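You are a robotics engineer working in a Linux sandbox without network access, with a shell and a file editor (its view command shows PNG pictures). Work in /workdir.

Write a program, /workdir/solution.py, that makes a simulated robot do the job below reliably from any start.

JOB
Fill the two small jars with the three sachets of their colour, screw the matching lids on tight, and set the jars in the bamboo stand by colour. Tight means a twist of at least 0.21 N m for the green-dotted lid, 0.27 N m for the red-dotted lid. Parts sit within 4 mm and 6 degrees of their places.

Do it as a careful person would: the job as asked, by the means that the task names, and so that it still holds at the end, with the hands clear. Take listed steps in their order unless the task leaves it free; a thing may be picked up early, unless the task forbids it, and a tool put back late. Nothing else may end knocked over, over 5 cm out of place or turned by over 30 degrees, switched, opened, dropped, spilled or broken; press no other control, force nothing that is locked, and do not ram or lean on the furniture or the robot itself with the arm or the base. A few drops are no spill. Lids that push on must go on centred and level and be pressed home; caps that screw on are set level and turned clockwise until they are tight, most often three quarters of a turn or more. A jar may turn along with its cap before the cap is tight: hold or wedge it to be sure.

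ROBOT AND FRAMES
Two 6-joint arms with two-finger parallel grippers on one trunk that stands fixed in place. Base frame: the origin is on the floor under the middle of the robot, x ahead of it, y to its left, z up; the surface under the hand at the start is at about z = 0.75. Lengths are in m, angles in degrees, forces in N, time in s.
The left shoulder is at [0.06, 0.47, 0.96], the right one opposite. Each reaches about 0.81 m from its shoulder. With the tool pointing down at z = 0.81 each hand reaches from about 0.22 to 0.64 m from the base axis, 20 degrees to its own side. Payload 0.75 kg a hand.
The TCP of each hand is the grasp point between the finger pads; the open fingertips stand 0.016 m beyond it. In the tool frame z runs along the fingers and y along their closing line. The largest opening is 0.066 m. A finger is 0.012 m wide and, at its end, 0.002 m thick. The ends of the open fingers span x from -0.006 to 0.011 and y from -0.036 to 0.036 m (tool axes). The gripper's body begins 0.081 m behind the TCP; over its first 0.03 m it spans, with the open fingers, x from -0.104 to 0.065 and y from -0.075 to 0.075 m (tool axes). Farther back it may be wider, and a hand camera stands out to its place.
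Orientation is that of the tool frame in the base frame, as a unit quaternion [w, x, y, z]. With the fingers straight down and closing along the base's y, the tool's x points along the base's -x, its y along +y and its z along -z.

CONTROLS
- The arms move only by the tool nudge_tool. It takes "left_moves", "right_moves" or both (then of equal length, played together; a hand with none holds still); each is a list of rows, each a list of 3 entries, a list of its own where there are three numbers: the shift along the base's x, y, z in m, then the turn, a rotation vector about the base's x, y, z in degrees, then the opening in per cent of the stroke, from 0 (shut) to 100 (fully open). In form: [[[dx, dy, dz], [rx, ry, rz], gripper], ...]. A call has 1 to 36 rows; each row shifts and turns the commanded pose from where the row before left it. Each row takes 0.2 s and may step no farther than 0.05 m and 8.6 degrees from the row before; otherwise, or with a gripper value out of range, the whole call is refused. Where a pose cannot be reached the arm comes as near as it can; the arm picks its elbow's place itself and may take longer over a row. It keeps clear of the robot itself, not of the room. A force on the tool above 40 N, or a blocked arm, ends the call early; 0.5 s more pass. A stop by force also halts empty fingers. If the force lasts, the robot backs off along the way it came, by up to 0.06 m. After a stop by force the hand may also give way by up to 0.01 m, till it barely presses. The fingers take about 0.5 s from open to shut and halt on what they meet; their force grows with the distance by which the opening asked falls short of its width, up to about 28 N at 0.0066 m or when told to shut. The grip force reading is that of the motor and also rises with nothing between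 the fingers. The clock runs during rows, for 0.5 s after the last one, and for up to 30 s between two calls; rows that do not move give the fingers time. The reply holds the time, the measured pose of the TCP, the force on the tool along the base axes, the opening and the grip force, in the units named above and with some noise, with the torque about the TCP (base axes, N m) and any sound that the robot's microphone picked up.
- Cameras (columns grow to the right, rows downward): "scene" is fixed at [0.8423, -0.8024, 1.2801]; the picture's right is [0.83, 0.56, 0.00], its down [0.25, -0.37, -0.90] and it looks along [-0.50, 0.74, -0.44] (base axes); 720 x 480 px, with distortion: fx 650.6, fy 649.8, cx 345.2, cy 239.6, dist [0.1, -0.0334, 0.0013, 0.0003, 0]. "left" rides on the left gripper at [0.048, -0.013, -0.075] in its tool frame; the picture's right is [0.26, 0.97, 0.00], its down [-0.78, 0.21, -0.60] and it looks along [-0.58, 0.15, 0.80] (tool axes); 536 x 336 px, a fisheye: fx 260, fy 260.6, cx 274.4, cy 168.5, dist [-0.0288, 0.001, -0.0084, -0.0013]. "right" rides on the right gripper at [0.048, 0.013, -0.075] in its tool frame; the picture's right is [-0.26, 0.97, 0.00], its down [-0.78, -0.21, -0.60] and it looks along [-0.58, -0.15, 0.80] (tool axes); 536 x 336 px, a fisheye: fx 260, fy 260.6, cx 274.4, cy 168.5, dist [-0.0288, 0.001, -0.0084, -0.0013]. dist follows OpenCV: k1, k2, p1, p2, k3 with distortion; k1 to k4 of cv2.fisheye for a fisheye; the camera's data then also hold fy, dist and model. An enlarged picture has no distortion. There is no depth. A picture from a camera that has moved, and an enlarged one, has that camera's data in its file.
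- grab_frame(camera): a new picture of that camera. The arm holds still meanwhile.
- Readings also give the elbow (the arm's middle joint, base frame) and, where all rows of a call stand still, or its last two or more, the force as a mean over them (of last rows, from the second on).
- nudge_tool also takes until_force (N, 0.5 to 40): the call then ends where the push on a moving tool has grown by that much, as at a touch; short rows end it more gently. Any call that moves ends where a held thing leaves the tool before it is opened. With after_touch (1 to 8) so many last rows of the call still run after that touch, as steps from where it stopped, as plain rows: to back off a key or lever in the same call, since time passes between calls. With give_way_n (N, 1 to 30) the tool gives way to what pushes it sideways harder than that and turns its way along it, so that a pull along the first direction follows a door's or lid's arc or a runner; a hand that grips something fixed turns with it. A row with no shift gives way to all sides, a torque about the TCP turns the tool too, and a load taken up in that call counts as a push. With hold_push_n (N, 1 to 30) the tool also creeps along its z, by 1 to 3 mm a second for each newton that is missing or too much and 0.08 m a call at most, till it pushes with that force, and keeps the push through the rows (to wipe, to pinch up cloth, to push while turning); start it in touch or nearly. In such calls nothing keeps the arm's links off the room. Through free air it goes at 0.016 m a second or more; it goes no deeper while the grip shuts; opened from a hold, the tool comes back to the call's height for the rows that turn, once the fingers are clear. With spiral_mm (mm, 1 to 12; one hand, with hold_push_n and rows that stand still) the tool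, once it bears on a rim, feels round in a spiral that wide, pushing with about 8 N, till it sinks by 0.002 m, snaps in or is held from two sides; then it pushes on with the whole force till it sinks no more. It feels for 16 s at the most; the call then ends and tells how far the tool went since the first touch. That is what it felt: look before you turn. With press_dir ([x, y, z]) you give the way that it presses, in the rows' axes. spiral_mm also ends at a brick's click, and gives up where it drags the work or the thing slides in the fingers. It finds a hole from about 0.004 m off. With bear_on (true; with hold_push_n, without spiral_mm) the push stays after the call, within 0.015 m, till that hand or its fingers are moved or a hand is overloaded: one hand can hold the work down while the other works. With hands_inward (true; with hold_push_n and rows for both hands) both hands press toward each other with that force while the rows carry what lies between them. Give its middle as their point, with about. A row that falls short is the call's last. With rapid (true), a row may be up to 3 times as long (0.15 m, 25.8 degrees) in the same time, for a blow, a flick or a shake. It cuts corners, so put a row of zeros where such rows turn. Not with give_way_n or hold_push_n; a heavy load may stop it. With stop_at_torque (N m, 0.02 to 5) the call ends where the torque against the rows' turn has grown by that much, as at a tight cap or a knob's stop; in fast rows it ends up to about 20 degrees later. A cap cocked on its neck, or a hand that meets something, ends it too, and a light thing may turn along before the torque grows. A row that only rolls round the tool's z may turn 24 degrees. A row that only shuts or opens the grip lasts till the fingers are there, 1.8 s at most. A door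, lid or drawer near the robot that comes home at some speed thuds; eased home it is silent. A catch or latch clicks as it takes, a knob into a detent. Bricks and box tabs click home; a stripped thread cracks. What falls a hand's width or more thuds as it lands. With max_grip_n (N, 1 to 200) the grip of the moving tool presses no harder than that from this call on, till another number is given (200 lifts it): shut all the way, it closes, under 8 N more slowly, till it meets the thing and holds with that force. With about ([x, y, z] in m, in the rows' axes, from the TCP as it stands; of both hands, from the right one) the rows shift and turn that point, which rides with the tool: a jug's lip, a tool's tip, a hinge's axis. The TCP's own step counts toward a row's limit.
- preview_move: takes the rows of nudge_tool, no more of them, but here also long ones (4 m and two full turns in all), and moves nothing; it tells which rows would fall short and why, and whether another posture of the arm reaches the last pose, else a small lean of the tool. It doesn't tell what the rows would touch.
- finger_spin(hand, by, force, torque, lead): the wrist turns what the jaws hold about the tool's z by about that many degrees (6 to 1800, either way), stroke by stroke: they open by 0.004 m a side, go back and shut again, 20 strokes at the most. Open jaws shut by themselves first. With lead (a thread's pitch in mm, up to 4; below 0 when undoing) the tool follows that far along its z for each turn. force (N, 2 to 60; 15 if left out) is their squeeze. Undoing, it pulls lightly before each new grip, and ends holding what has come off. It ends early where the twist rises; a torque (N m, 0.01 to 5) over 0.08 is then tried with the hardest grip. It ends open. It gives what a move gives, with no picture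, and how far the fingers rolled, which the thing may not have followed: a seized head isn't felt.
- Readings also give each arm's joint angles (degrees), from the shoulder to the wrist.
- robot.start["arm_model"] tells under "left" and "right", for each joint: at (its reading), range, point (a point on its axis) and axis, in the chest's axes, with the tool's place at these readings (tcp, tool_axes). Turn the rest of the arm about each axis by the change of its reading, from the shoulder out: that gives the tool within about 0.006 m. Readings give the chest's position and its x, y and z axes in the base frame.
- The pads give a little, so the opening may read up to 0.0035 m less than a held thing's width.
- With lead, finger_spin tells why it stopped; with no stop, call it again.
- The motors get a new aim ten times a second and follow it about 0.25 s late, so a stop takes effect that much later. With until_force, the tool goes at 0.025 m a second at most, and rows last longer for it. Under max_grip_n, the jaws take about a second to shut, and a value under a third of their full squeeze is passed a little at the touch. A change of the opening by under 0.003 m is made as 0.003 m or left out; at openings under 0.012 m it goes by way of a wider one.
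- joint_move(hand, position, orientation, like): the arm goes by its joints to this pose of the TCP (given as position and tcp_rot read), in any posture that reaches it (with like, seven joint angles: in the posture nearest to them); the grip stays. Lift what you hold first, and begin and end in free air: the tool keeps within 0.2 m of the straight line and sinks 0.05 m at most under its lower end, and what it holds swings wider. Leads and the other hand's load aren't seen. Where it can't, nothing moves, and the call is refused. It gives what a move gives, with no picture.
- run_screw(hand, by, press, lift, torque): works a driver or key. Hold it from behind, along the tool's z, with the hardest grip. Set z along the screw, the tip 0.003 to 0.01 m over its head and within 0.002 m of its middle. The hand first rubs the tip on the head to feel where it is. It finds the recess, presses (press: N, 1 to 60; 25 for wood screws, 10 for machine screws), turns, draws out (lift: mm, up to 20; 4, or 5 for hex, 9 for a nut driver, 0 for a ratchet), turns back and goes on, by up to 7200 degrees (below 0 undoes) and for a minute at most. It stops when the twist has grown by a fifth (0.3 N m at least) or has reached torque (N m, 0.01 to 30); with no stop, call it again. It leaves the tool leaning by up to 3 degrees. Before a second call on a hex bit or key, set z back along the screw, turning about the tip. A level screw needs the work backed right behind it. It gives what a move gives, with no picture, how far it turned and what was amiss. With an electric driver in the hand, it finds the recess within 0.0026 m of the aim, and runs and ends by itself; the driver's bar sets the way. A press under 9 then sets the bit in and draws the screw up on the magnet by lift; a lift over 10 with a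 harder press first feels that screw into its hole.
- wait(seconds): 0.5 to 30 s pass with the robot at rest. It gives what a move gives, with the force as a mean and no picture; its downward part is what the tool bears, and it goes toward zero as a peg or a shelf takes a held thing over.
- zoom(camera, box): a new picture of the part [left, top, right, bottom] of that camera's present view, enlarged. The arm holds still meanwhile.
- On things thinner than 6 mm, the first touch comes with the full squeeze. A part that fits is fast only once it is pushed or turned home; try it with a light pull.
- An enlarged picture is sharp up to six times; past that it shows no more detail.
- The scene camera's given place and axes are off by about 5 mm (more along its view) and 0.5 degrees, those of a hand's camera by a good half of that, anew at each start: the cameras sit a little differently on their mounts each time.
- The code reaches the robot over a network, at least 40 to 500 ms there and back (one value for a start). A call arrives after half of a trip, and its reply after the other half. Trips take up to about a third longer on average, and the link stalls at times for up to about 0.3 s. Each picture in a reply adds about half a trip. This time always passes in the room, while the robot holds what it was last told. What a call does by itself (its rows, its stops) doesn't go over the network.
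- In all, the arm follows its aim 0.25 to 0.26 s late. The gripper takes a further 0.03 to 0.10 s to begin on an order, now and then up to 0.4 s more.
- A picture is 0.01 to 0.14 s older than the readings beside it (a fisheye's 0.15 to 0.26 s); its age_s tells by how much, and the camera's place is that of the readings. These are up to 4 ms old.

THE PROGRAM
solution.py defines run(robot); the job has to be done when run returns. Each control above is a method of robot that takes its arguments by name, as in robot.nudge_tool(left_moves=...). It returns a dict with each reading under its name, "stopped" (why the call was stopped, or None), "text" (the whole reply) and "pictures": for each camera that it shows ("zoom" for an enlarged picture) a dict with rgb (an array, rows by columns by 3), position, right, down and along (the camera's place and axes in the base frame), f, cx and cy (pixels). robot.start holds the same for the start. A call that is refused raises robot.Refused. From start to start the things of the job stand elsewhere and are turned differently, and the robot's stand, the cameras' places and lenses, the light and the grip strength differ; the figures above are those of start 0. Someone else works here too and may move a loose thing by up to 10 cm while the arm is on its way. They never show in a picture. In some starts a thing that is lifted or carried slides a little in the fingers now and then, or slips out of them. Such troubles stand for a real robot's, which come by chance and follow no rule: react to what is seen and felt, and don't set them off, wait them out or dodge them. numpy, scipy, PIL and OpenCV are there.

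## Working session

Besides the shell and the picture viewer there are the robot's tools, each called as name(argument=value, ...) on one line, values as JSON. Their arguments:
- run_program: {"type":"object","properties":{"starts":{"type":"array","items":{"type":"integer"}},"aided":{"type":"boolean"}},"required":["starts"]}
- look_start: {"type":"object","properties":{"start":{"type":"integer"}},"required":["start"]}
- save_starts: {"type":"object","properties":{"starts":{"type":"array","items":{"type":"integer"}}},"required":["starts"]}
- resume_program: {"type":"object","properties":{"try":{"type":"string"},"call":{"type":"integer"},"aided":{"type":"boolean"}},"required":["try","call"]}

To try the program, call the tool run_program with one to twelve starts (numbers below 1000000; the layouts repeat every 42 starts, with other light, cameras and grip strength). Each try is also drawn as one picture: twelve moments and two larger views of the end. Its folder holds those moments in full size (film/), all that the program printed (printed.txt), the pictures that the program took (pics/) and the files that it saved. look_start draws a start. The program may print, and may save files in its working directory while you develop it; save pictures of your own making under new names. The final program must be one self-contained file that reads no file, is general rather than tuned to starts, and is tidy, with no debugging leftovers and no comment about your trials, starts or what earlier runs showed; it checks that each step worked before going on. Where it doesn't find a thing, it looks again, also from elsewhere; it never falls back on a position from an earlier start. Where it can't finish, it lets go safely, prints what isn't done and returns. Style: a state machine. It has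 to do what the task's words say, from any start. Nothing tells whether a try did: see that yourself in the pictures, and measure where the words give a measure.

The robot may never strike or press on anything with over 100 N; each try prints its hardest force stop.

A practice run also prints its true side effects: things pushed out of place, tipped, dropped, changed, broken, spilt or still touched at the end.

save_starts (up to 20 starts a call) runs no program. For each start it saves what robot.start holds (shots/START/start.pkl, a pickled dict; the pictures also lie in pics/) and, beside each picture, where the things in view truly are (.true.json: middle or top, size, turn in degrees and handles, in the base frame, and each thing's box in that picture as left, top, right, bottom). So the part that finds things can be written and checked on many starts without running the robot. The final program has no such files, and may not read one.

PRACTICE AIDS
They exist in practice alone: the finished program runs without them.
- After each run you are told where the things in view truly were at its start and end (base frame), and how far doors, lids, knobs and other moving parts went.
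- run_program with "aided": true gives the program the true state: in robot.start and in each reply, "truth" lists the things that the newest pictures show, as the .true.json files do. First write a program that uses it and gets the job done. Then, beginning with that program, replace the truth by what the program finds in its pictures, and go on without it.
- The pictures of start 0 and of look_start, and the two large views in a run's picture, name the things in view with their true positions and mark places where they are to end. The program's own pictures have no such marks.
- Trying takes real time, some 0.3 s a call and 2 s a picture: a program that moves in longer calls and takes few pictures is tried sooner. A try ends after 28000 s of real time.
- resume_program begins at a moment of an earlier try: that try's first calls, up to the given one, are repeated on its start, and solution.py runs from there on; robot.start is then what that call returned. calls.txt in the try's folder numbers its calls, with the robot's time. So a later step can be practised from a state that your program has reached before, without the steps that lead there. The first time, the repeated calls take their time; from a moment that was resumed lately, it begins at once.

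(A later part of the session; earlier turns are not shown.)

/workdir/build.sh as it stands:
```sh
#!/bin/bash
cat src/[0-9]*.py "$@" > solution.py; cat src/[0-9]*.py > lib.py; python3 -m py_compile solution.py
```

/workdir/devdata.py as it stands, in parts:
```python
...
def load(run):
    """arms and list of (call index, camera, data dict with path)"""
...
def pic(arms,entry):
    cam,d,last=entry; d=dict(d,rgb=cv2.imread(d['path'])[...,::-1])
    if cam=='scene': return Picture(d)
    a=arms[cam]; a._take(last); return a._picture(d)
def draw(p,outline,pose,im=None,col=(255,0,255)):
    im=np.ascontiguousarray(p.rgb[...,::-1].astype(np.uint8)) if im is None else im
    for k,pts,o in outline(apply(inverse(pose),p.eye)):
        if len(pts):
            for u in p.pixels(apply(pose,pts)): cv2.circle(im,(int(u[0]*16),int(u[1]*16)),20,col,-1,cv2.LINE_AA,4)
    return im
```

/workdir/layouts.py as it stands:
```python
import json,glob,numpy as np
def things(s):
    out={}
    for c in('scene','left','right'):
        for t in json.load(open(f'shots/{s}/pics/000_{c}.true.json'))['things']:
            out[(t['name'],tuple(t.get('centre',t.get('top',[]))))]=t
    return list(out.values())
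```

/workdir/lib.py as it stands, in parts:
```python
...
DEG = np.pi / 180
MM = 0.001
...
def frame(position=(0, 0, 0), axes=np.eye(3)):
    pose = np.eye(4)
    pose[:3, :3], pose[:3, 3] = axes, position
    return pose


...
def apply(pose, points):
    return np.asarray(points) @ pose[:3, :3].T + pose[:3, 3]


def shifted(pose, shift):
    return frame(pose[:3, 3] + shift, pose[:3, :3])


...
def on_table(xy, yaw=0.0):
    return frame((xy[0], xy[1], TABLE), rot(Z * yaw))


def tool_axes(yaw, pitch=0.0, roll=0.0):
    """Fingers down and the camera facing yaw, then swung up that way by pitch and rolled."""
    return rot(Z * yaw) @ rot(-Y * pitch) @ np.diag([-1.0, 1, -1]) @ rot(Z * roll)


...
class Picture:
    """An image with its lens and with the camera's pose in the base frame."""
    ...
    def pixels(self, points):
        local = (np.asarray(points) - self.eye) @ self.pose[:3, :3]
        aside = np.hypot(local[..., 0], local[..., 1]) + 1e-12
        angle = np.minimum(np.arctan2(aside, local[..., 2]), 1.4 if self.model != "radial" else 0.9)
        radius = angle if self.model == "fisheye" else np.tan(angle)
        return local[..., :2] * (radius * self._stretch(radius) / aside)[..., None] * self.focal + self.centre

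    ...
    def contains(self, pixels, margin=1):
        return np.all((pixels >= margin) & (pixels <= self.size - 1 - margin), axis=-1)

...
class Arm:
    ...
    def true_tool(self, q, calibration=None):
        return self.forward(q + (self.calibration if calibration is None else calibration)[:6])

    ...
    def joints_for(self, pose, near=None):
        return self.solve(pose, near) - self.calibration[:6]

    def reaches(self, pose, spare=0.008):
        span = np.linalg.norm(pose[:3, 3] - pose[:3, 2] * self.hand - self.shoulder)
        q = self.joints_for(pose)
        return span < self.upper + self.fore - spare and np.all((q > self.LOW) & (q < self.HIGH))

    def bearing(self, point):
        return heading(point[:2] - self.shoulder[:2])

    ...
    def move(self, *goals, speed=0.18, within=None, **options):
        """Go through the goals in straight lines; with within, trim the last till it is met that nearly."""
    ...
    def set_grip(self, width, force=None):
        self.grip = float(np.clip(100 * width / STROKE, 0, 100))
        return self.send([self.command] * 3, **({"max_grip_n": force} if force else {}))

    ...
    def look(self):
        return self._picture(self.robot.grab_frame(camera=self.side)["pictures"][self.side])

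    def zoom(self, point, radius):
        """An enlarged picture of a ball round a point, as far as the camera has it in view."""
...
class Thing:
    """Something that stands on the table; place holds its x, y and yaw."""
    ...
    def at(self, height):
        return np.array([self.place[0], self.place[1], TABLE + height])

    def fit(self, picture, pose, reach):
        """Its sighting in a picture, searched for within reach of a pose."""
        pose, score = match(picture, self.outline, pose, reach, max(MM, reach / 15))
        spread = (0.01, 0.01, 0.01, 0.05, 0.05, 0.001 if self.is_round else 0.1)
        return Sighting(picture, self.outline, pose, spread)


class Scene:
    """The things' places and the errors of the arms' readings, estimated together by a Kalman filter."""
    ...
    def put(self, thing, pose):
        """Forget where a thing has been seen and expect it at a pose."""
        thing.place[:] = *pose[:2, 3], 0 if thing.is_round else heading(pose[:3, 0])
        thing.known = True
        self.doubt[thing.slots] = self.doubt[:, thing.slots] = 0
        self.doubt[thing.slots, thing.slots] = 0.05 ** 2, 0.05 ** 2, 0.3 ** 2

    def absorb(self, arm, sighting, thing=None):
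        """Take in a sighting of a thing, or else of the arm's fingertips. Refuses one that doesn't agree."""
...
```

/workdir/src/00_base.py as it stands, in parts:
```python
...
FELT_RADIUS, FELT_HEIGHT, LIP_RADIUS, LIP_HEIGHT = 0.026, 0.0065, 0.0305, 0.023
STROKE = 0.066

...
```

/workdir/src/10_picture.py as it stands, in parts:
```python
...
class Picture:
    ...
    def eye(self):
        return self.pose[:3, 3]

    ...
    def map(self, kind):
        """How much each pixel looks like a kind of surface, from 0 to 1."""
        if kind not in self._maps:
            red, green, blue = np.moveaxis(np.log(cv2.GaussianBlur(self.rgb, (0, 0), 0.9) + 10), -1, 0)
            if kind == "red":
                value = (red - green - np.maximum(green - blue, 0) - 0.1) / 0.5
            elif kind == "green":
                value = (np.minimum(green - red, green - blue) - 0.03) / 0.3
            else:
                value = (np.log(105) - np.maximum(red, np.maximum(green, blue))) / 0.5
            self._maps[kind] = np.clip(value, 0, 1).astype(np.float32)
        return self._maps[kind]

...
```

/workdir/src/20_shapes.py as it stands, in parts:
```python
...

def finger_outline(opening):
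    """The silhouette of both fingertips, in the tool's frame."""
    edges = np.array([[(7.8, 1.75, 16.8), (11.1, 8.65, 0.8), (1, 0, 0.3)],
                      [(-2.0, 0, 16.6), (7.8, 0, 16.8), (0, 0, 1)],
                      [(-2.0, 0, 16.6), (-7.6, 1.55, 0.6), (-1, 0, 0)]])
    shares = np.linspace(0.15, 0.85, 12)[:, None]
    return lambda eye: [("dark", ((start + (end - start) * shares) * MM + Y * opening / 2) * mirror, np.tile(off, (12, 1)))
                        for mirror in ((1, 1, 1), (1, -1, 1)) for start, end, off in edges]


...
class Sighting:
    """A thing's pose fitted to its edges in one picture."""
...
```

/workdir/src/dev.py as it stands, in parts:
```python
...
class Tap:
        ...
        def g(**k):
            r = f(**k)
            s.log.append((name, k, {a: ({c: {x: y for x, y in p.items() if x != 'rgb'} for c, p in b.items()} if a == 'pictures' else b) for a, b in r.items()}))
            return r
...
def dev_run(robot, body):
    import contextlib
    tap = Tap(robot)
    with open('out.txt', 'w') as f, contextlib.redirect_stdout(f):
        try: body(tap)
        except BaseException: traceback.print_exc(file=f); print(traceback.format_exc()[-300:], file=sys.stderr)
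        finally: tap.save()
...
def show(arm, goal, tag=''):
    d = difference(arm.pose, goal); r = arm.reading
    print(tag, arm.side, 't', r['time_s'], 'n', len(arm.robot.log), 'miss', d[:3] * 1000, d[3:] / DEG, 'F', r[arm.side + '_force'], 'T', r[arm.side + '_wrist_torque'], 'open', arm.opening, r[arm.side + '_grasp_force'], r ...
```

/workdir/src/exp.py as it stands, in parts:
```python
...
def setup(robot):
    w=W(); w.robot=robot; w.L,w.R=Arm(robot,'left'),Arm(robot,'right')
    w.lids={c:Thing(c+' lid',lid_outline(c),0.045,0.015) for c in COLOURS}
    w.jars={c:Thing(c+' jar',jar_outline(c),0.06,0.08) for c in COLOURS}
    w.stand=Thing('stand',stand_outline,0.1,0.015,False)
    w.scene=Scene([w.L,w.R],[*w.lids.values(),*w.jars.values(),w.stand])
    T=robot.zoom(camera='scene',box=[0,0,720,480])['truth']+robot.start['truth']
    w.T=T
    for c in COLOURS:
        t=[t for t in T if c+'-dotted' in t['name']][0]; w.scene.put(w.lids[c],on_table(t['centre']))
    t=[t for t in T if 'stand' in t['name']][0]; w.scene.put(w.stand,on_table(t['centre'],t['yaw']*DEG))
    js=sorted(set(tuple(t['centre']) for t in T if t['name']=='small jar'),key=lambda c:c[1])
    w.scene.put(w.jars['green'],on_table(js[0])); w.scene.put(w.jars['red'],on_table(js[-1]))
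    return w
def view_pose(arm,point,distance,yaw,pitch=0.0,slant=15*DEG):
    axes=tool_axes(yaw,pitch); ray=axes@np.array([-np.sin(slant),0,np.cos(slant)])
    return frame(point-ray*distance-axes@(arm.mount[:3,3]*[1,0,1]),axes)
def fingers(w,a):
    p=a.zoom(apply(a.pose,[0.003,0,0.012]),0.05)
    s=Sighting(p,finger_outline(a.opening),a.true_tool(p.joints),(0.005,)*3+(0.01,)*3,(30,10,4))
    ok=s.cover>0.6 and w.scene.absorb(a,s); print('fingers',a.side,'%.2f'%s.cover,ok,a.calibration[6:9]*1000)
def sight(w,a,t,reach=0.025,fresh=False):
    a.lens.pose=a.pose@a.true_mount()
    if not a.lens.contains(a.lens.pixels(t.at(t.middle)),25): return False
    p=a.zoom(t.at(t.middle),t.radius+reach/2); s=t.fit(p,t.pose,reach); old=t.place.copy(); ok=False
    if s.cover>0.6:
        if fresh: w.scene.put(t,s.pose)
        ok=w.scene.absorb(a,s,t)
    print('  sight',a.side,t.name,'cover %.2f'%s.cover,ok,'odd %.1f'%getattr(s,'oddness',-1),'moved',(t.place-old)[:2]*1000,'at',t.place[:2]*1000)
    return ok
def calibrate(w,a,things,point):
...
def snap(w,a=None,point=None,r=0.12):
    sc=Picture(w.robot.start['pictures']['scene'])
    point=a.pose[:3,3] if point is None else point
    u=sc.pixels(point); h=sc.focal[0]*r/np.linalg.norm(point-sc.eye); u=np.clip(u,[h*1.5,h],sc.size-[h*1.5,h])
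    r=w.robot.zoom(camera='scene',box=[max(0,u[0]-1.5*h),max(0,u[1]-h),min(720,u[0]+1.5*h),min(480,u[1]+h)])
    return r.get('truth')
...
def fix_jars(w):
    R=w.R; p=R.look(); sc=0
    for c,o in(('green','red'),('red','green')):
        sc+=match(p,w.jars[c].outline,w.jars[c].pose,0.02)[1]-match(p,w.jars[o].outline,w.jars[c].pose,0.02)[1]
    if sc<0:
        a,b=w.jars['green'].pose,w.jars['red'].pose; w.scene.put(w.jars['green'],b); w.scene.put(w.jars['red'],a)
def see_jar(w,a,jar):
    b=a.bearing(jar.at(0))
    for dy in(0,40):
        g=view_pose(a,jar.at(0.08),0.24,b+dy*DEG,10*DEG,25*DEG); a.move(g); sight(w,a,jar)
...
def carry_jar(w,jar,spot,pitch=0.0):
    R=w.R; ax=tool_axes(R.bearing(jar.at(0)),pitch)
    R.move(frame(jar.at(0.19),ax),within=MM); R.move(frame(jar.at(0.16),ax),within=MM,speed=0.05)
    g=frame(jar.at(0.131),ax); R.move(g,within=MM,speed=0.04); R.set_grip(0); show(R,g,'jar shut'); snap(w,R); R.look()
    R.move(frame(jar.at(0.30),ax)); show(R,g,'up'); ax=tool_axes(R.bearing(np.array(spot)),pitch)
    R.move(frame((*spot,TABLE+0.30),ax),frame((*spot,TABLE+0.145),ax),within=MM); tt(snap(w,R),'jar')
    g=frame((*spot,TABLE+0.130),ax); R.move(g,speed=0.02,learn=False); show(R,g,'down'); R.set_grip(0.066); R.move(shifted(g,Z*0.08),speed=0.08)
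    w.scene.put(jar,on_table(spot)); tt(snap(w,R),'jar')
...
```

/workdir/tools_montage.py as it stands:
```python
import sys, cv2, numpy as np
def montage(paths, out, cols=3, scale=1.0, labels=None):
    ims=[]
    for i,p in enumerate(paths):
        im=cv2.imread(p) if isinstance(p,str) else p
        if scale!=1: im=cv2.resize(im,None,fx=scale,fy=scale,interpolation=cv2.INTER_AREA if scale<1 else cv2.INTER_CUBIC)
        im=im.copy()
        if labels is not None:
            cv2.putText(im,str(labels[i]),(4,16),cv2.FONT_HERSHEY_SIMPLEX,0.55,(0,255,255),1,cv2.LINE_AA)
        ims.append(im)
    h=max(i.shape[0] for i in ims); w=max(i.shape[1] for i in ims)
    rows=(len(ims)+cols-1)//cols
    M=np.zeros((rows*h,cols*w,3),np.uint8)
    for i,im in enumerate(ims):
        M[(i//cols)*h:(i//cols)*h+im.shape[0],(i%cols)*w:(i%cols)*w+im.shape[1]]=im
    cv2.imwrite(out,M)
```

View /workdir/tmp/m.png

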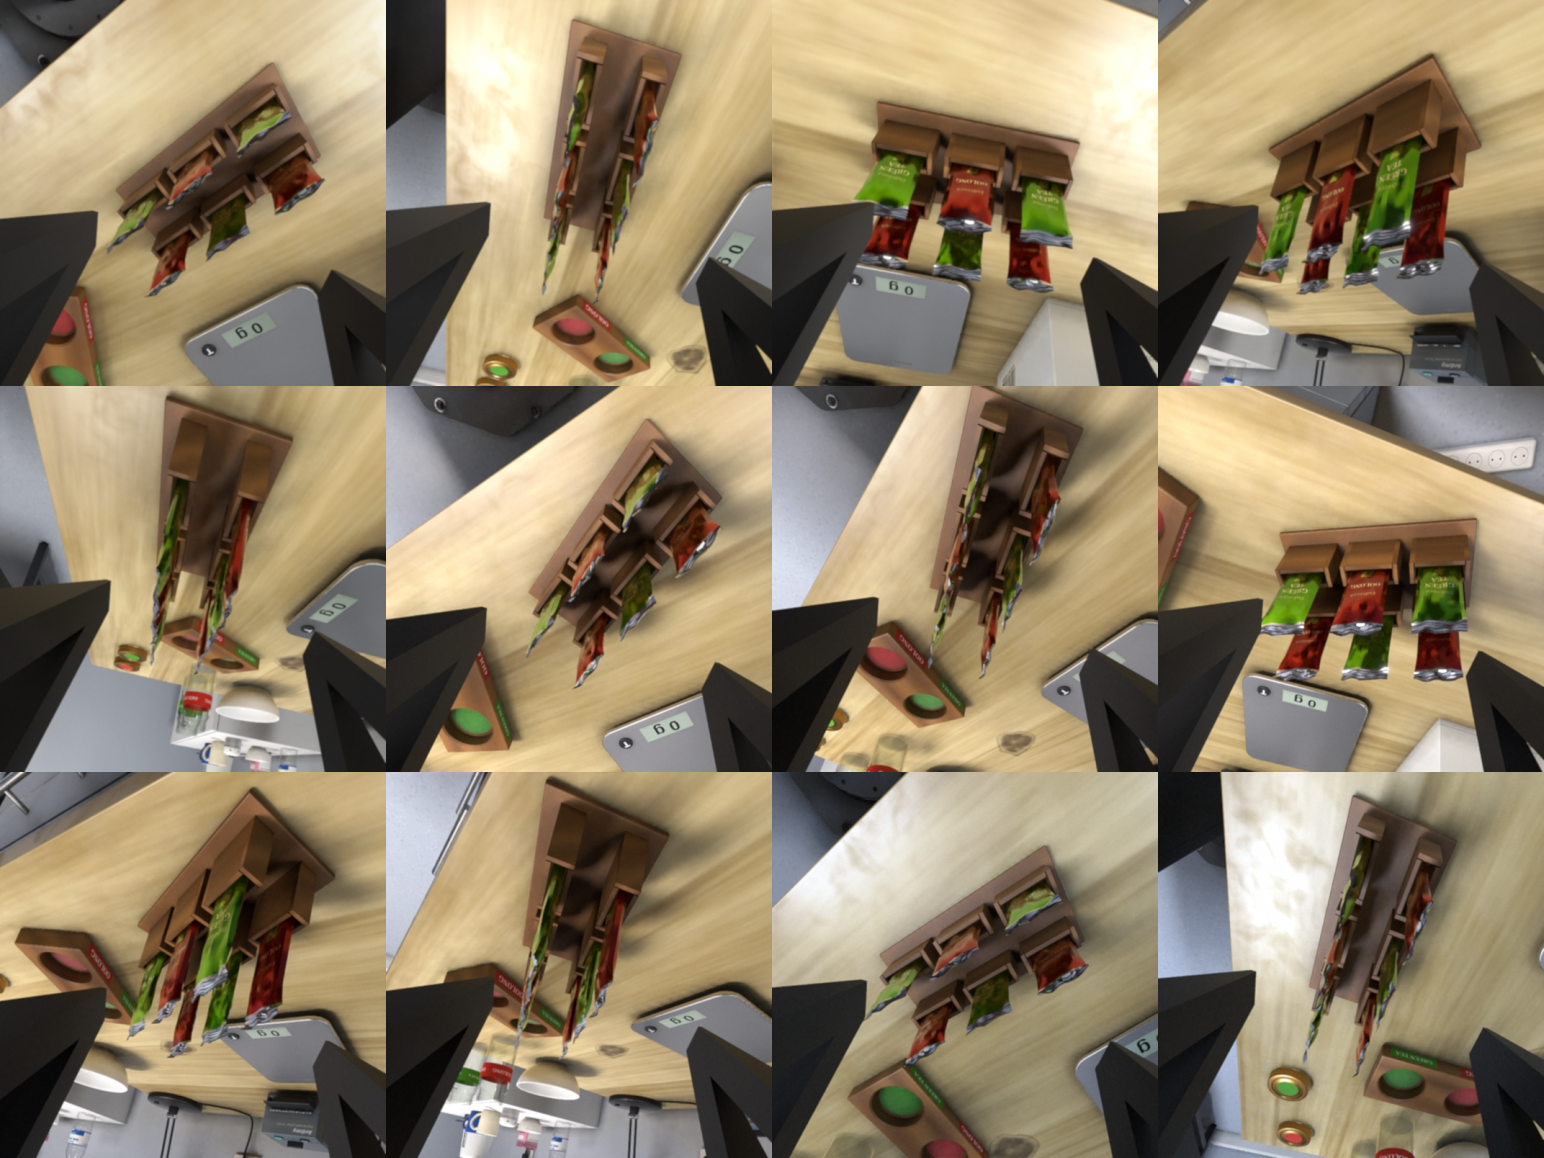

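```bash
cd /workdir && cat > an17.py <<'E'
from devdata import *
from layouts import things
for s in range(40):
    st=pickle.load(open(f'shots/{s}/start.pkl','rb'))
    t=[t for t in things(s) if 'rack' in t['name']][0]; pose=on_table(t['centre'],t['yaw']*DEG)
    for cam in('left',):
        p=Picture(st['pictures'][cam])
        u=p.pixels(apply(pose,[0,0,0.03]))
        if not p.contains(u,40): continue
        x0,y0=u.astype(int); crop=p.rgb[max(0,y0-70):y0+70,max(0,x0-70):x0+70].reshape(-1,3)
        l=np.log(crop+10); rg=l[:,0]-l[:,1]; gb=l[:,1]-l[:,2]
        tab=(crop[:,0]>130)&(gb>0.12)&(rg<0.27)&(rg>-0.02)
        br=(rg>np.median(rg[tab])+0.12)&(rg<0.62)&(crop[:,0]>60)
        print(s,'table',np.median(crop[tab],0),'rg',np.percentile(rg[tab],[10,50,90]),'gb %.2f'%np.median(gb[tab]),'brown',np.median(crop[br],0),np.percentile(rg[br],[10,50,90]),'gb %.2f'%np.median(gb[br]))
E
python3 an17.py
```

```text
0 table [204. 175. 127.] rg [0.12 0.14 0.22] gb 0.28 brown [101.  68.  44.] [0.27 0.34 0.46] gb 0.34
2 table [200. 179. 137.] rg [0.08 0.1  0.13] gb 0.26 brown [90. 63. 44.] [0.24 0.29 0.44] gb 0.31
3 table [171. 157. 122.] rg [0.06 0.08 0.09] gb 0.24 brown [96. 73. 56.] [0.2  0.22 0.45] gb 0.22
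4 table [172. 160. 125.] rg [0.05 0.07 0.1 ] gb 0.23 brown [96. 69. 50.] [0.2  0.24 0.4 ] gb 0.26
5 table [151. 142. 108.] rg [0.05 0.06 0.07] gb 0.25 brown [79. 57. 39.] [0.21 0.26 0.45] gb 0.29
7 table [187. 174. 134.] rg [0.05 0.06 0.09] gb 0.23 brown [91. 67. 48.] [0.19 0.23 0.42] gb 0.27
8 table [160. 142. 101.] rg [0.07 0.1  0.13] gb 0.29 brown [92.  63.  38.5] [0.25 0.31 0.39] gb 0.37
9 table [214. 198. 150.] rg [0.04 0.07 0.19] gb 0.24 brown [114.  83.  59.] [0.2  0.26 0.46] gb 0.30
10 table [153. 139. 103.] rg [0.07 0.08 0.11] gb 0.27 brown [78. 56. 38.] [0.23 0.28 0.39] gb 0.33
11 table [174. 157. 121.] rg [0.08 0.1  0.12] gb 0.24 brown [89. 63. 46.] [0.23 0.27 0.45] gb 0.25
12 table [215. 189. 143.] rg [0.11 0.12 0.14] gb 0.26 brown [117.  80.  52.] [0.27 0.32 0.5 ] gb 0.33
14 table [156. 136.  91.] rg [0.11 0.13 0.15] gb 0.37 brown [92. 63. 42.] [0.25 0.29 0.49] gb 0.33
16 table [166. 144. 101.] rg [0.12 0.13 0.15] gb 0.32 brown [91. 62. 41.] [0.27 0.31 0.44] gb 0.34
17 table [222. 192. 130.] rg [0.09 0.15 0.2 ] gb 0.35 brown [121.  83.  53.] [0.27 0.33 0.46] gb 0.39
18 table [221. 194. 141.] rg [0.   0.12 0.19] gb 0.27 brown [155. 107.  67.] [0.27 0.33 0.48] gb 0.34
19 table [179. 166. 129.] rg [0.05 0.07 0.08] gb 0.24 brown [97. 70. 47.] [0.22 0.27 0.41] gb 0.31
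20 table [198. 173. 131.] rg [0.1  0.13 0.17] gb 0.26 brown [96. 62. 41.] [0.28 0.35 0.45] gb 0.34
21 table [188. 165. 116.] rg [0.09 0.12 0.15] gb 0.31 brown [105.  72.  45.] [0.25 0.3  0.42] gb 0.36
22 table [220. 206. 150.] rg [0.04 0.06 0.1 ] gb 0.30 brown [109.  77.  44.] [0.23 0.3  0.4 ] gb 0.41
23 table [205. 189. 140.] rg [0.05 0.07 0.12] gb 0.26 brown [100.  73.  48.] [0.21 0.25 0.45] gb 0.33
24 table [197. 175. 126.] rg [0.1  0.12 0.13] gb 0.31 brown [103.  70.  42.] [0.27 0.32 0.47] gb 0.38
25 table [194. 163. 112.] rg [0.15 0.17 0.19] gb 0.34 brown [120.  79.  49.] [0.3  0.35 0.48] gb 0.37
28 table [144. 133.  98.] rg [0.04 0.07 0.1 ] gb 0.26 brown [99. 75. 54.] [0.2  0.23 0.43] gb 0.26
29 table [164.  142.5 102. ] rg [0.11 0.13 0.17] gb 0.31 brown [119.  80.  48.] [0.29 0.35 0.43] gb 0.38
30 table [192. 169. 132.] rg [0.1  0.11 0.14] gb 0.24 brown [117.  80.  53.] [0.27 0.33 0.48] gb 0.31
31 table [181. 167. 134.] rg [0.06 0.08 0.11] gb 0.21 brown [115.  85.  62.] [0.21 0.25 0.4 ] gb 0.24
32 table [235. 195. 137.] rg [0.12 0.17 0.19] gb 0.33 brown [119.  76.  45.] [0.32 0.37 0.49] gb 0.40
33 table [172. 161. 129.] rg [0.05 0.07 0.08] gb 0.21 brown [89. 64. 46.] [0.2  0.24 0.4 ] gb 0.27
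34 table [180. 170. 144.] rg [0.04 0.05 0.08] gb 0.16 brown [95. 70. 54.] [0.19 0.22 0.42] gb 0.20
35 table [175. 153. 109.] rg [0.1  0.12 0.15] gb 0.30 brown [88. 60. 38.] [0.26 0.32 0.47] gb 0.35
36 table [139. 126.  96.] rg [0.07 0.09 0.12] gb 0.25 brown [77. 53. 32.] [0.25 0.31 0.37] gb 0.37
37 table [188. 171. 129.] rg [0.07 0.08 0.1 ] gb 0.26 brown [97. 69. 48.] [0.21 0.26 0.43] gb 0.29
38 table [167. 156. 121.] rg [0.05 0.07 0.09] gb 0.24 brown [87. 63. 44.] [0.21 0.26 0.42] gb 0.29
39 table [161. 145. 109.] rg [0.08 0.1  0.12] gb 0.26 brown [94. 66. 45.] [0.24 0.29 0.45] gb 0.30
```

```bash
cd /workdir && python3 - <<'E'
import re
p='src/00_base.py'; s=open(p).read()
s=s.replace("STROKE = 0.066","RACK_SIZE, POCKET_TOP = (0.172, 0.084, 0.006), 0.05\nPOCKETS = np.array([(along, across, 0) for along in (-0.056, 0, 0.056) for across in (-0.022, 0.022)])\nSACHET_SIZE = (0.036, 0.007, 0.120)\nSTROKE = 0.066")
open(p,'w').write(s)
p='src/10_picture.py'; s=open(p).read()
s=s.replace("""            else:
                value = (np.log(105)""","""            elif kind == "brown":
                table = (green - blue > 0.1) & (np.abs(red - green - 0.12) < 0.1) & (red > np.log(120))
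                value = (red - green - np.median(np.append((red - green)[table], 0.1)) - 0.04) / 0.1
            else:
                value = (np.log(105)""")
open(p,'w').write(s)
p='src/20_shapes.py'; s=open(p).read()
s=s.replace("def finger_outline","""def rack_outline(eye):
    \"\"\"The rim of the rack's plate, as far as pockets and sachets leave it in view.\"\"\"
    points, outward, half = [], [], np.array(RACK_SIZE) / 2
    for out, along, count in ((X, Y, 24), (Y, X, 40), (-X, Y, 24), (-Y, X, 40)):
        middle = out * half + Z * (0 if (eye - out * half) @ out > 0 else RACK_SIZE[2])
        points.append(middle + np.outer(np.linspace(-0.95, 0.95, count), along * half))
        outward.append(np.tile(out, (count, 1)))
    points, outward = np.concatenate(points), np.concatenate(outward)
    heights = np.arange(0.008, 0.13, 0.003)[:, None, None]
    sight = np.abs(points + (eye - points) * (heights - points[:, 2:]) / (eye[2] - points[:, 2:]))
    hidden = (sight[..., 0] < 0.082) & (np.abs(sight[..., 1] - POCKETS[1, 1]) < 0.011)
    return [("brown", points[~hidden.any(0)], outward[~hidden.any(0)])]


def finger_outline""")
open(p,'w').write(s)
E
./build.sh
cat > an18.py <<'E'
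from devdata import *
from tools_montage import montage
ims=[]
for s in(2,12,34):
    arms,pics,log,start=load(f'runs/013_start{s}')
    t=[t for t in log[0][2]['truth']+start['truth'] if 'rack' in t['name']][0]; pose=on_table(t['centre'],t['yaw']*DEG)
    rack=Thing('rack',rack_outline,0.1,0.02,False); sc=Scene(list(arms.values()),[rack]); sc.put(rack,pose); L=arms['left']
    zs=[i for i in pics if pics[i][0]=='left' and log[i-1][0]=='zoom']
    p=pic(arms,pics[zs[0]]); g=Sighting(p,finger_outline(L.opening),L.true_tool(p.joints),(0.005,)*3+(0.01,)*3,(30,10,4)); sc.absorb(L,g)
    for i in zs[1:]:
        p=pic(arms,pics[i]); g=rack.fit(p,rack.pose,0.03); ok=g.cover>0.5 and sc.absorb(L,g,rack)
        print(s,i,'cover %.2f'%g.cover,ok,'odd %.1f'%getattr(g,'oddness',-1),(rack.place-[*t['centre'][:2],t['yaw']*DEG])*[1000,1000,1/DEG],L.calibration[:6]/DEG,np.sqrt(np.diag(sc.doubt))[:6]/DEG)
        ims.append(draw(p,rack_outline,g.pose))
montage(ims[:8],'tmp/m.png',4,0.72)
E
python3 an18.py
```

```text
2 6 cover 1.00 True odd 0.6 [10.5   2.83  1.32] [-0.03 -0.28 -0.2  -0.42 -0.06  0.03] [0.99 0.45 0.58 1.52 1.61 1.99]
2 9 cover 0.97 True odd 2.0 [-1.27 -5.92  1.78] [-0.   -0.25  0.13 -2.17 -0.13 -0.37] [0.98 0.4  0.54 0.45 0.63 1.87]
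2 12 cover 1.00 True odd 1.1 [-0.92 -4.75  1.54] [ 0.05 -0.25  0.03 -2.    0.05 -0.15] [0.97 0.39 0.52 0.2  0.36 1.25]
2 15 cover 1.00 True odd 1.5 [-1.3 -4.   0. ] [ 0.07 -0.28  0.04 -1.98  0.18  1.35] [0.96 0.33 0.37 0.15 0.24 0.42]
2 18 cover 0.96 True odd 2.7 [-1.29 -5.65 -0.22] [ 0.12  0.13 -0.46 -2.22  0.48  1.67] [0.96 0.28 0.32 0.12 0.18 0.35]
12 6 cover 0.96 True odd 1.0 [ 7.39 19.98 -2.33] [-0.06 -0.41 -0.3  -0.55 -0.23 -0.01] [0.99 0.44 0.58 1.54 1.61 1.99]
12 9 cover 0.92 True odd 2.8 [  7.53 -11.49  -1.87] [-0.2   0.01 -0.17 -3.09 -3.14 -0.36] [0.91 0.39 0.52 0.5  0.53 1.64]
12 12 cover 1.00 True odd 1.5 [  3.61 -13.44  -2.79] [-0.29  0.06 -0.24 -3.43 -2.87  0.4 ] [0.88 0.37 0.51 0.25 0.34 1.04]
12 15 cover 1.00 True odd 4.2 [  4.94 -13.58  -1.72] [-0.45  0.44 -0.78 -3.22 -2.55 -0.89] [0.87 0.32 0.37 0.16 0.23 0.41]
12 18 cover 0.98 True odd 2.9 [  4.26 -15.61  -1.74] [-0.56  0.68 -1.04 -3.33 -2.44 -1.1 ] [0.86 0.3  0.32 0.14 0.16 0.36]
34 6 cover 1.00 True odd 0.3 [ 9.6  -0.84 -3.52] [-0.01 -0.07 -0.04 -0.13  0.04 -0.04] [0.98 0.41 0.6  1.52 1.61 1.99]
34 9 cover 0.30 False odd -1.0 [ 9.6  -0.84 -3.52] [-0.01 -0.07 -0.04 -0.13  0.04 -0.04] [0.98 0.41 0.6  1.52 1.61 1.99]
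34 12 cover 1.00 True odd 2.8 [-6.52 -5.82 -2.25] [-0.19 -0.03 -0.02 -1.98  0.89 -1.66] [0.97 0.36 0.54 0.31 0.66 1.75]
34 15 cover 0.91 True odd 1.2 [-6.04 -8.93 -1.91] [-0.16 -0.02  0.04 -2.12  0.5  -1.92] [0.96 0.3  0.37 0.15 0.25 0.47]
34 18 cover 0.96 True odd 3.4 [-8.13 -9.43 -1.96] [-0.23 -0.01 -0.18 -2.39  0.88 -1.95] [0.95 0.25 0.32 0.12 0.18 0.36]
```

View /workdir/tmp/m.png

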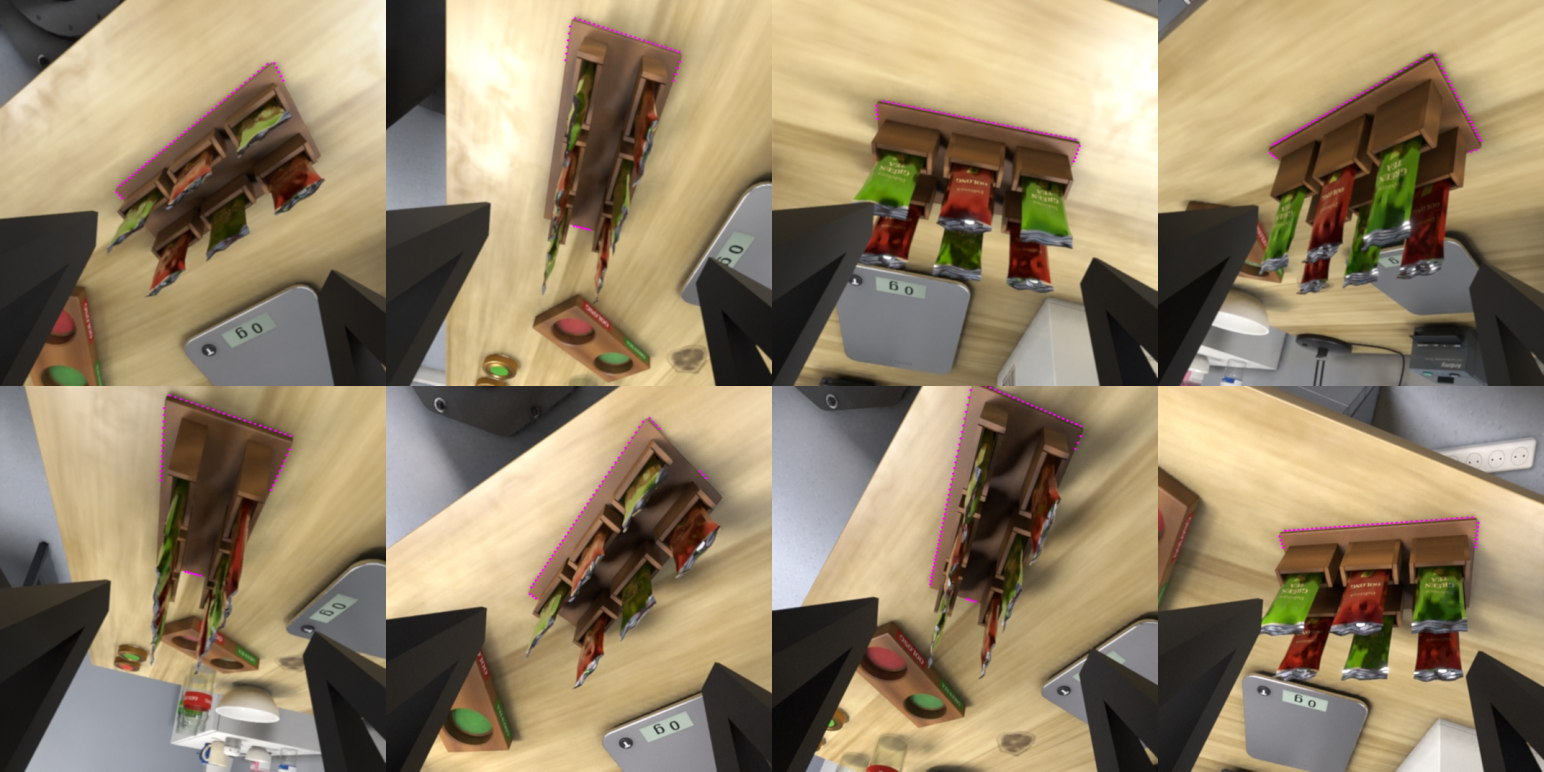

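```bash
cd /workdir && python3 - <<'E'
p='src/20_shapes.py'; s=open(p).read()
s=s.replace("""    hidden = (sight[..., 0] < 0.082) & (np.abs(sight[..., 1] - POCKETS[1, 1]) < 0.011)
""","""    spare = np.where(heights[..., 0] < POCKET_TOP + 0.003, 0.0105, 0.0055)
    hidden = (sight[..., 0] < 0.071 + spare) & (np.abs(sight[..., 1] - POCKETS[1, 1]) < spare)
""")
open(p,'w').write(s)
p='src/exp.py'; s=open(p).read()
s=s.replace("""    w.scene=Scene([w.L,w.R],[*w.lids.values(),*w.jars.values(),w.stand])""","""    w.rack=Thing('rack',rack_outline,0.1,0.02,False)
    w.scene=Scene([w.L,w.R],[*w.lids.values(),*w.jars.values(),w.stand,w.rack])""")
s=s.replace("""    js=sorted(""","""    t=[t for t in T if 'rack' in t['name']][0]; w.scene.put(w.rack,on_table(t['centre'],t['yaw']*DEG))
    js=sorted(""")
s+='''
def dump(w,name):
    import base64
    d=dict(state=w.scene.state,doubt=w.scene.doubt,arms=[{k:getattr(a,k) for k in('lag','lag_doubt','ways','command','grip','joints','mount')} for a in(w.L,w.R)],start=getattr(w,'start0',w.robot.start))
    pickle.dump(d,open(name+'.pkl','wb')); print('DUMP',name,'call',len(w.robot.log))
def sachets(T,near,r=0.05):
    for t in T or []:
        if 'sachet' in t['name'] and 'rack' not in t['name'] and np.linalg.norm(np.array(t['centre'][:2])-near[:2])<r or t['name']=='small jar' and np.linalg.norm(np.array(t['centre'][:2])-near[:2])<r: print('    T',t['name'][-6:],t['centre'],'yaw',t.get('yaw'),'tilt',t.get('tilt'),t['foot_top_z'])
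'''
open(p,'w').write(s)
E
cat > body.py <<'E'
def body(robot):
    w=setup(robot); L,R=w.L,w.R
    L.move(shifted(L.pose,Z*0.02))
    calibrate(w,R,[*w.lids.values(),w.stand],(w.lids['red'].at(0)+w.lids['green'].at(0))/2)
    fix_jars(w); jar=w.jars['green']; see_jar(w,R,jar)
    spot=(0.345,-0.09); carry_jar(w,jar,spot); sight(w,R,jar)
    c=w.rack.at(0.025); b=L.bearing(c); yaw=w.rack.place[2]; first=True
    watch=R.bearing(jar.at(0)); g=view_pose(R,jar.at(0.15),0.22,watch,35*DEG,37*DEG); print('watch',g[:3,3],R.reaches(g),R.joints_for(g)/DEG)
    R.move(shifted(R.pose,Z*0.06),g); sight(w,R,jar); sight(w,R,w.stand); sight(w,R,w.rack)
    for y,pitch,d,sl in((b,0,0.34,15),(yaw,10,0.32,15),(b+45*DEG,15,0.32,15),(b,35,0.32,15),(yaw,35,0.30,15)):
        g=view_pose(L,c,d,y,pitch*DEG,sl*DEG); L.move(g)
        if first: fingers(w,L); first=False
        sight(w,L,w.rack); sight(w,L,w.stand)
    P=35*DEG; yj=watch-90*DEG-15*DEG
    over=frame(jar.at(0.28),tool_axes(yj,P)); print('over',L.reaches(over),L.joints_for(over)/DEG)
    L.move(over); sight(w,L,jar); sight(w,L,w.stand)
    dump(w,'ready')
    for pk,off in((0,0.008),(4,-0.008),(3,0)):
        top=apply(w.rack.pose,POCKETS[pk]); ax=tool_axes(w.rack.place[2],P)
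        L.grip=36; L.move(frame(top+Z*0.26,ax),frame(top+Z*0.16,ax),within=MM); L.look()
        g=frame(top+Z*0.114,ax); L.move(g,within=MM,speed=0.05); show(L,g,'at sachet'); L.look()
        L.set_grip(0,8); show(L,g,'shut'); sachets(snap(w,L),top,0.02)
        g=shifted(g,Z*0.06); L.move(g,speed=0.06); g=frame(top+Z*0.28,ax); L.move(g); show(L,g,'up'); L.look(); sachets(snap(w,L),top,0.02)
        ax=tool_axes(yj,P); at=jar.at(0)+ax[:,1]*off
        g=frame(at+Z*0.254,ax); L.move(frame(at+Z*0.28,ax),g,within=0.7*MM); show(L,g,'over'); L.look(); R.zoom(jar.at(0.17),0.09); sachets(snap(w,L),at)
        g=frame(at+Z*0.20,ax); L.move(g,speed=0.04); show(L,g,'half'); R.zoom(jar.at(0.14),0.09)
        g=frame(at+Z*0.153,ax); L.move(g,speed=0.04); show(L,g,'in'); R.zoom(jar.at(0.12),0.09); sachets(snap(w,L),at)
        L.set_grip(0.02); L.move(frame(at+Z*0.22,ax)); L.look(); R.zoom(jar.at(0.10),0.09); sachets(snap(w,L,jar.at(0.1)),at)
        L.move(frame(at+Z*0.27,ax))
def run(robot): dev_run(robot,body)
E
./build.sh src/dev.py src/exp.py body.py
```

```text
(no output)
```

run_program(starts=[2], aided=true)

```text
start 2: the program ran to its end; ended at 215 s after 168 calls; force stops 0; side effects: none; picture: runs/014_start2/film.png
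truly, at the start (base frame, m): bamboo jar stand middle [0.472, -0.125, 0.762], turned 147.0 degrees; small jar middle [0.501, -0.362, 0.817], turned 7.0 degrees; slim tea sachet middle [0.362, 0.201, 0.816], turned -85.0 degrees; slim tea sachet middle [0.371, 0.09, 0.816], turned -85.0 degrees; slim tea sachet middle [0.41, 0.149, 0.816], turned -85.0 degrees; small jar middle [0.495, -0.266, 0.817], turned 0.0 degrees; slim tea sachet middle [0.367, 0.146, 0.816], turned -85.0 degrees; slim tea sachet middle [0.406, 0.205, 0.816], turned -85.0 degrees; slim tea sachet middle [0.415, 0.094, 0.816], turned -85.0 degrees; green-dotted lid middle [0.345, -0.265, 0.758], turned -90.0 degrees; red-dotted lid middle [0.337, -0.35, 0.758], turned -96.0 degrees; sachet rack middle [0.389, 0.147, 0.775], turned -85.0 degrees; kitchen scale tare button middle [0.557, 0.04, 0.769], slid to -0.0 (shut 0.0, open 0.002); kitchen scale middle [0.64, 0.1, 0.759], turned -87.0 degrees
truly, at the end (base frame, m): bamboo jar stand middle [0.472, -0.125, 0.762], turned 147.0 degrees; small jar middle [0.305, -0.192, 0.778], turned -141.0 degrees; slim tea sachet middle [0.31, -0.184, 0.769], turned 39.0 degrees; slim tea sachet middle [0.347, -0.108, 0.768], turned -51.0 degrees; slim tea sachet middle [0.338, -0.083, 0.81], turned -52.0 degrees; small jar middle [0.495, -0.266, 0.817], turned 0.0 degrees; slim tea sachet middle [0.366, 0.146, 0.816], turned -85.0 degrees; slim tea sachet middle [0.405, 0.205, 0.816], turned -85.0 degrees; slim tea sachet middle [0.415, 0.094, 0.816], turned -85.0 degrees; green-dotted lid middle [0.341, -0.285, 0.758], turned -88.0 degrees; red-dotted lid middle [0.337, -0.35, 0.758], turned -96.0 degrees; sachet rack middle [0.388, 0.147, 0.775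], turned -85.0 degrees; kitchen scale tare button middle [0.557, 0.04, 0.769], slid to -0.0 (shut 0.0, open 0.002); cereal bowl middle [0.63, -0.33, 0.784], turned -90.0 degrees; kitchen scale middle [0.64, 0.1, 0.759], turned -87.0 degrees
truly, parts that move: kitchen scale tare button slides from 0 (shut) to 2 (open) mm: -0 at the start, -0 to -0 on the way, -0 at the end
```

```bash
cd /workdir && grep -n "" runs/014_start2/out.txt | sed -n '18,200p' | cut -c1-210
```

```text
18:cal [ 0.14 -0.17 -0.05 -2.74 -0.6  -0.72] [ 1.43 -0.41 -1.13] sd [0.97 0.29 0.36 0.14 0.19 0.93]
19:  sight right green jar cover 0.84 True odd 2.6 moved [ 3.3  -6.66] at [ 504.3  -368.66]
20:  sight right green jar cover 0.88 True odd 2.9 moved [-0.31 -0.55] at [ 503.98 -369.21]
21:jar shut right t 38.1 n 31 miss [ 0.41 -0.36 -0.42] [-0.24  0.07  0.13] F [2.9, 0.9, 8.2] T [-0.13, 0.33, 0.04] open 0.0512 26.5 
22:up right t 41.3 n 34 miss [  0.01   1.65 166.33] [-0.03  0.29 -0.1 ] F [-15.3, -2.7, -7.9] T [0.11, -0.33, -0.01] open 0.0487 25.5 
23:    T bamboo jar stand [0.472, -0.125, 0.762] yaw 147.0 tilt 0 {}
24:    T small jar [0.338, -0.082, 0.828] yaw 43.0 tilt 1 {}
25:    T small jar [0.495, -0.266, 0.817] yaw 0.0 tilt 0 {}
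26:down right t 48.3 n 37 miss [0.67 1.45 3.42] [ 0.33 -0.23 -0.03] F [4.6, 6.4, 13.9] T [-0.58, 0.1, -0.04] open 0.0487 26.5 
27:    T bamboo jar stand [0.472, -0.125, 0.762] yaw 147.0 tilt 0 {}
28:    T small jar [0.338, -0.082, 0.817] yaw 43.0 tilt 0 {}
29:    T small jar [0.495, -0.266, 0.817] yaw 0.0 tilt 0 {}
30:  sight right green jar cover 0.14 False odd -1.0 moved [0. 0.] at [345. -90.]
31:watch [ 0.27 -0.19  0.93] True [ 52.99 -13.91 138.1    2.75  21.45   0.86]
32:  sight right green jar cover 0.88 True odd 2.0 moved [0.39 1.62] at [345.39 -88.38]
33:  sight right stand cover 1.00 False odd 7.5 moved [0. 0.] at [ 480.01 -132.04]
34:  sight right rack cover 0.35 False odd -1.0 moved [0. 0.] at [389. 147.]
35:fingers left 0.96 True [-0.14  0.84 -3.58]
36:  sight left rack cover 1.00 True odd 0.6 moved [11.79  4.22] at [400.79 151.22]
37:  sight left stand cover 0.71 True odd 3.4 moved [-5.36  5.81] at [ 474.66 -126.23]
38:  sight left rack cover 1.00 True odd 1.4 moved [-0.39 -0.03] at [387.89 146.06]
39:  sight left stand cover 0.98 True odd 5.3 moved [-0.37  0.32] at [ 474.01 -125.52]
40:  sight left rack cover 1.00 True odd 4.8 moved [ 2.54 -1.74] at [390.16 144.91]
41:  sight left stand cover 0.99 True odd 2.7 moved [-0.15  0.34] at [ 475.22 -127.62]
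42:  sight left rack cover 1.00 True odd 3.4 moved [1.97 0.33] at [392.24 145.31]
43:  sight left stand cover 0.10 False odd -1.0 moved [0. 0.] at [ 475.79 -127.44]
44:  sight left rack cover 1.00 True odd 1.3 moved [-0.33  0.03] at [391.91 145.34]
45:  sight left stand cover 0.65 False odd 9.1 moved [0. 0.] at [ 475.65 -127.39]
46:over True [-66.72  32.05  55.89  11.68  57.85 -18.36]
47:DUMP ready call 62
48:at sachet left t 100.1 n 75 miss [0.61 0.12 0.13] [-0.03 -0.01 -0.12] F [8.7, -5.8, -4.6] T [0.02, -0.15, 0.22] open 0.0232 0.2 
49:shut left t 103.4 n 77 miss [-1.32  0.17  0.02] [ 0.14  0.14 -0.25] F [5.6, -2.6, -0.5] T [-0.06, -0.1, 0.12] open 0.0059 9.2 
50:    T sachet [0.36, 0.202, 0.816] yaw -85.0 tilt 90 [0.756, 0.876]
51:up left t 108.1 n 80 miss [-0.13  1.25  0.22] [-0.14 -0.08 -0.29] F [-1.1, -0.8, -6.8] T [-0.17, -0.19, 0.13] open 0.0059 8.5 
52:    T sachet [0.363, 0.204, 0.982] yaw -85.0 tilt 91 [0.922, 1.042]
53:over left t 118.2 n 88 miss [ 0.03  1.08 -0.84] [ 0.21  0.2  -0.08] F [-7.2, 14.8, -5.8] T [-0.26, -0.08, -0.03] open 0.0059 9.4 
54:    T ll jar [0.338, -0.082, 0.817] yaw 43.0 tilt 0 [0.75, 0.884]
55:    T sachet [0.344, -0.076, 0.958] yaw -52.0 tilt 90 [0.897, 1.018]
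56:half left t 122.2 n 92 miss [0.58 0.35 9.79] [-1.18 -0.81  0.19] F [2.6, -4.2, 8.3] T [0.19, 0.01, 0.07] open 0.0065 8.2 
57:in left t 125.7 n 94 miss [-1.57  1.18 -1.18] [ 0.2   0.24 -0.08] F [1.4, -4.2, 5.6] T [0.27, 0.04, 0.1] open 0.0062 7.2 
58:    T ll jar [0.336, -0.076, 0.819] yaw 47.0 tilt 4 [0.749, 0.888]
59:    T sachet [0.339, -0.074, 0.896] yaw -52.0 tilt 90 [0.834, 0.958]
60:    T ll jar [0.338, -0.08, 0.817] yaw 47.0 tilt 0 [0.75, 0.884]
61:    T sachet [0.334, -0.081, 0.815] yaw -26.0 tilt 89 [0.755, 0.875]
62:at sachet left t 142.2 n 108 miss [-0.01 -0.36 -0.13] [-0.11  0.15  0.29] F [2.7, -2.0, 4.9] T [0.14, 0.23, -0.22] open 0.0242 0.0 
63:shut left t 145.5 n 110 miss [-1.6  -0.51 -2.43] [ 0.06  0.14 -0.3 ] F [2.8, -2.3, 3.2] T [0.09, 0.12, -0.17] open 0.0059 9.3 
64:    T sachet [0.37, 0.089, 0.816] yaw -85.0 tilt 91 [0.756, 0.876]
65:up left t 150.2 n 113 miss [-0.63 -0.1  -0.14] [ 0.1   0.1  -0.22] F [-0.8, 0.2, -7.4] T [-0.23, -0.16, 0.14] open 0.0059 8.9 
66:    T sachet [0.372, 0.091, 0.984] yaw -85.0 tilt 91 [0.924, 1.045]
67:over left t 159.5 n 121 miss [ 1.2  -0.15  0.06] [ 0.09 -0.2  -0.08] F [9.3, -21.7, 2.4] T [0.23, 0.01, 0.07] open 0.0059 8.9 
68:    T ll jar [0.338, -0.08, 0.817] yaw 47.0 tilt 0 [0.75, 0.884]
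69:    T sachet [0.334, -0.081, 0.815] yaw -26.0 tilt 89 [0.755, 0.875]
70:    T sachet [0.333, -0.087, 0.96] yaw -52.0 tilt 91 [0.9, 1.02]
71:half left t 163.5 n 125 miss [-0.64 -1.27  2.01] [-0.52 -0.06 -0.27] F [0.3, -4.3, 5.6] T [0.23, 0.04, 0.05] open 0.0062 6.8 
72:in left t 166.5 n 127 miss [-0.39  0.85 -1.14] [-0.03  0.03  0.13] F [1.4, -4.1, 4.7] T [0.29, 0.17, 0.07] open 0.0062 6.7 
73:    T sachet [0.346, -0.108, 0.895] yaw 126.0 tilt 90 [0.87, 0.92]
74:    T sachet [0.347, -0.108, 0.768] yaw -51.0 tilt 90 [0.75, 0.786]
75:at sachet left t 186.0 n 143 miss [0.04 0.19 0.84] [ 0.12  0.05 -0.28] F [1.2, -0.6, 3.9] T [0.06, 0.23, -0.21] open 0.0242 0.1 
76:shut left t 188.8 n 145 miss [-0.46  0.2  -0.64] [-0.21  0.04 -0.19] F [3.7, -1.5, 4.3] T [0.08, 0.17, -0.23] open 0.0062 7.0 
77:    T sachet [0.41, 0.149, 0.816] yaw -85.0 tilt 90 [0.756, 0.876]
78:up left t 193.5 n 148 miss [ 0.51 -0.69 -0.04] [-0.14 -0.26 -0.56] F [-0.9, -0.2, -6.9] T [-0.2, -0.16, 0.12] open 0.0062 7.4 
79:    T sachet [0.413, 0.149, 0.983] yaw -85.0 tilt 91 [0.923, 1.043]
80:over left t 200.8 n 154 miss [-0.13 -0.67  0.11] [ 0.05 -0.    0.3 ] F [-1.0, 1.3, -6.9] T [0.15, 0.08, 0.01] open 0.0062 7.6 
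81:    T sachet [0.347, -0.108, 0.768] yaw -51.0 tilt 90 [0.75, 0.786]
82:    T sachet [0.338, -0.083, 0.96] yaw -51.0 tilt 90 [0.9, 1.02]
83:half left t 204.9 n 158 miss [0.22 0.85 1.25] [-0.31 -0.1   0.22] F [1.5, -3.0, 4.6] T [0.26, 0.16, 0.08] open 0.0062 7.3 
84:in left t 207.8 n 160 miss [ 0.39  0.04 -0.37] [-0.05 -0.02 -0.02] F [1.6, -4.1, 5.1] T [0.25, 0.16, 0.09] open 0.0062 7.0 
85:    T sachet [0.347, -0.108, 0.768] yaw -51.0 tilt 90 [0.75, 0.786]
86:    T sachet [0.338, -0.083, 0.857] yaw -52.0 tilt 90 [0.797, 0.918]
87:    T sachet [0.347, -0.108, 0.768] yaw -51.0 tilt 90 [0.75, 0.786]
88:    T sachet [0.338, -0.083, 0.81] yaw -52.0 tilt 90 [0.75, 0.87]
```

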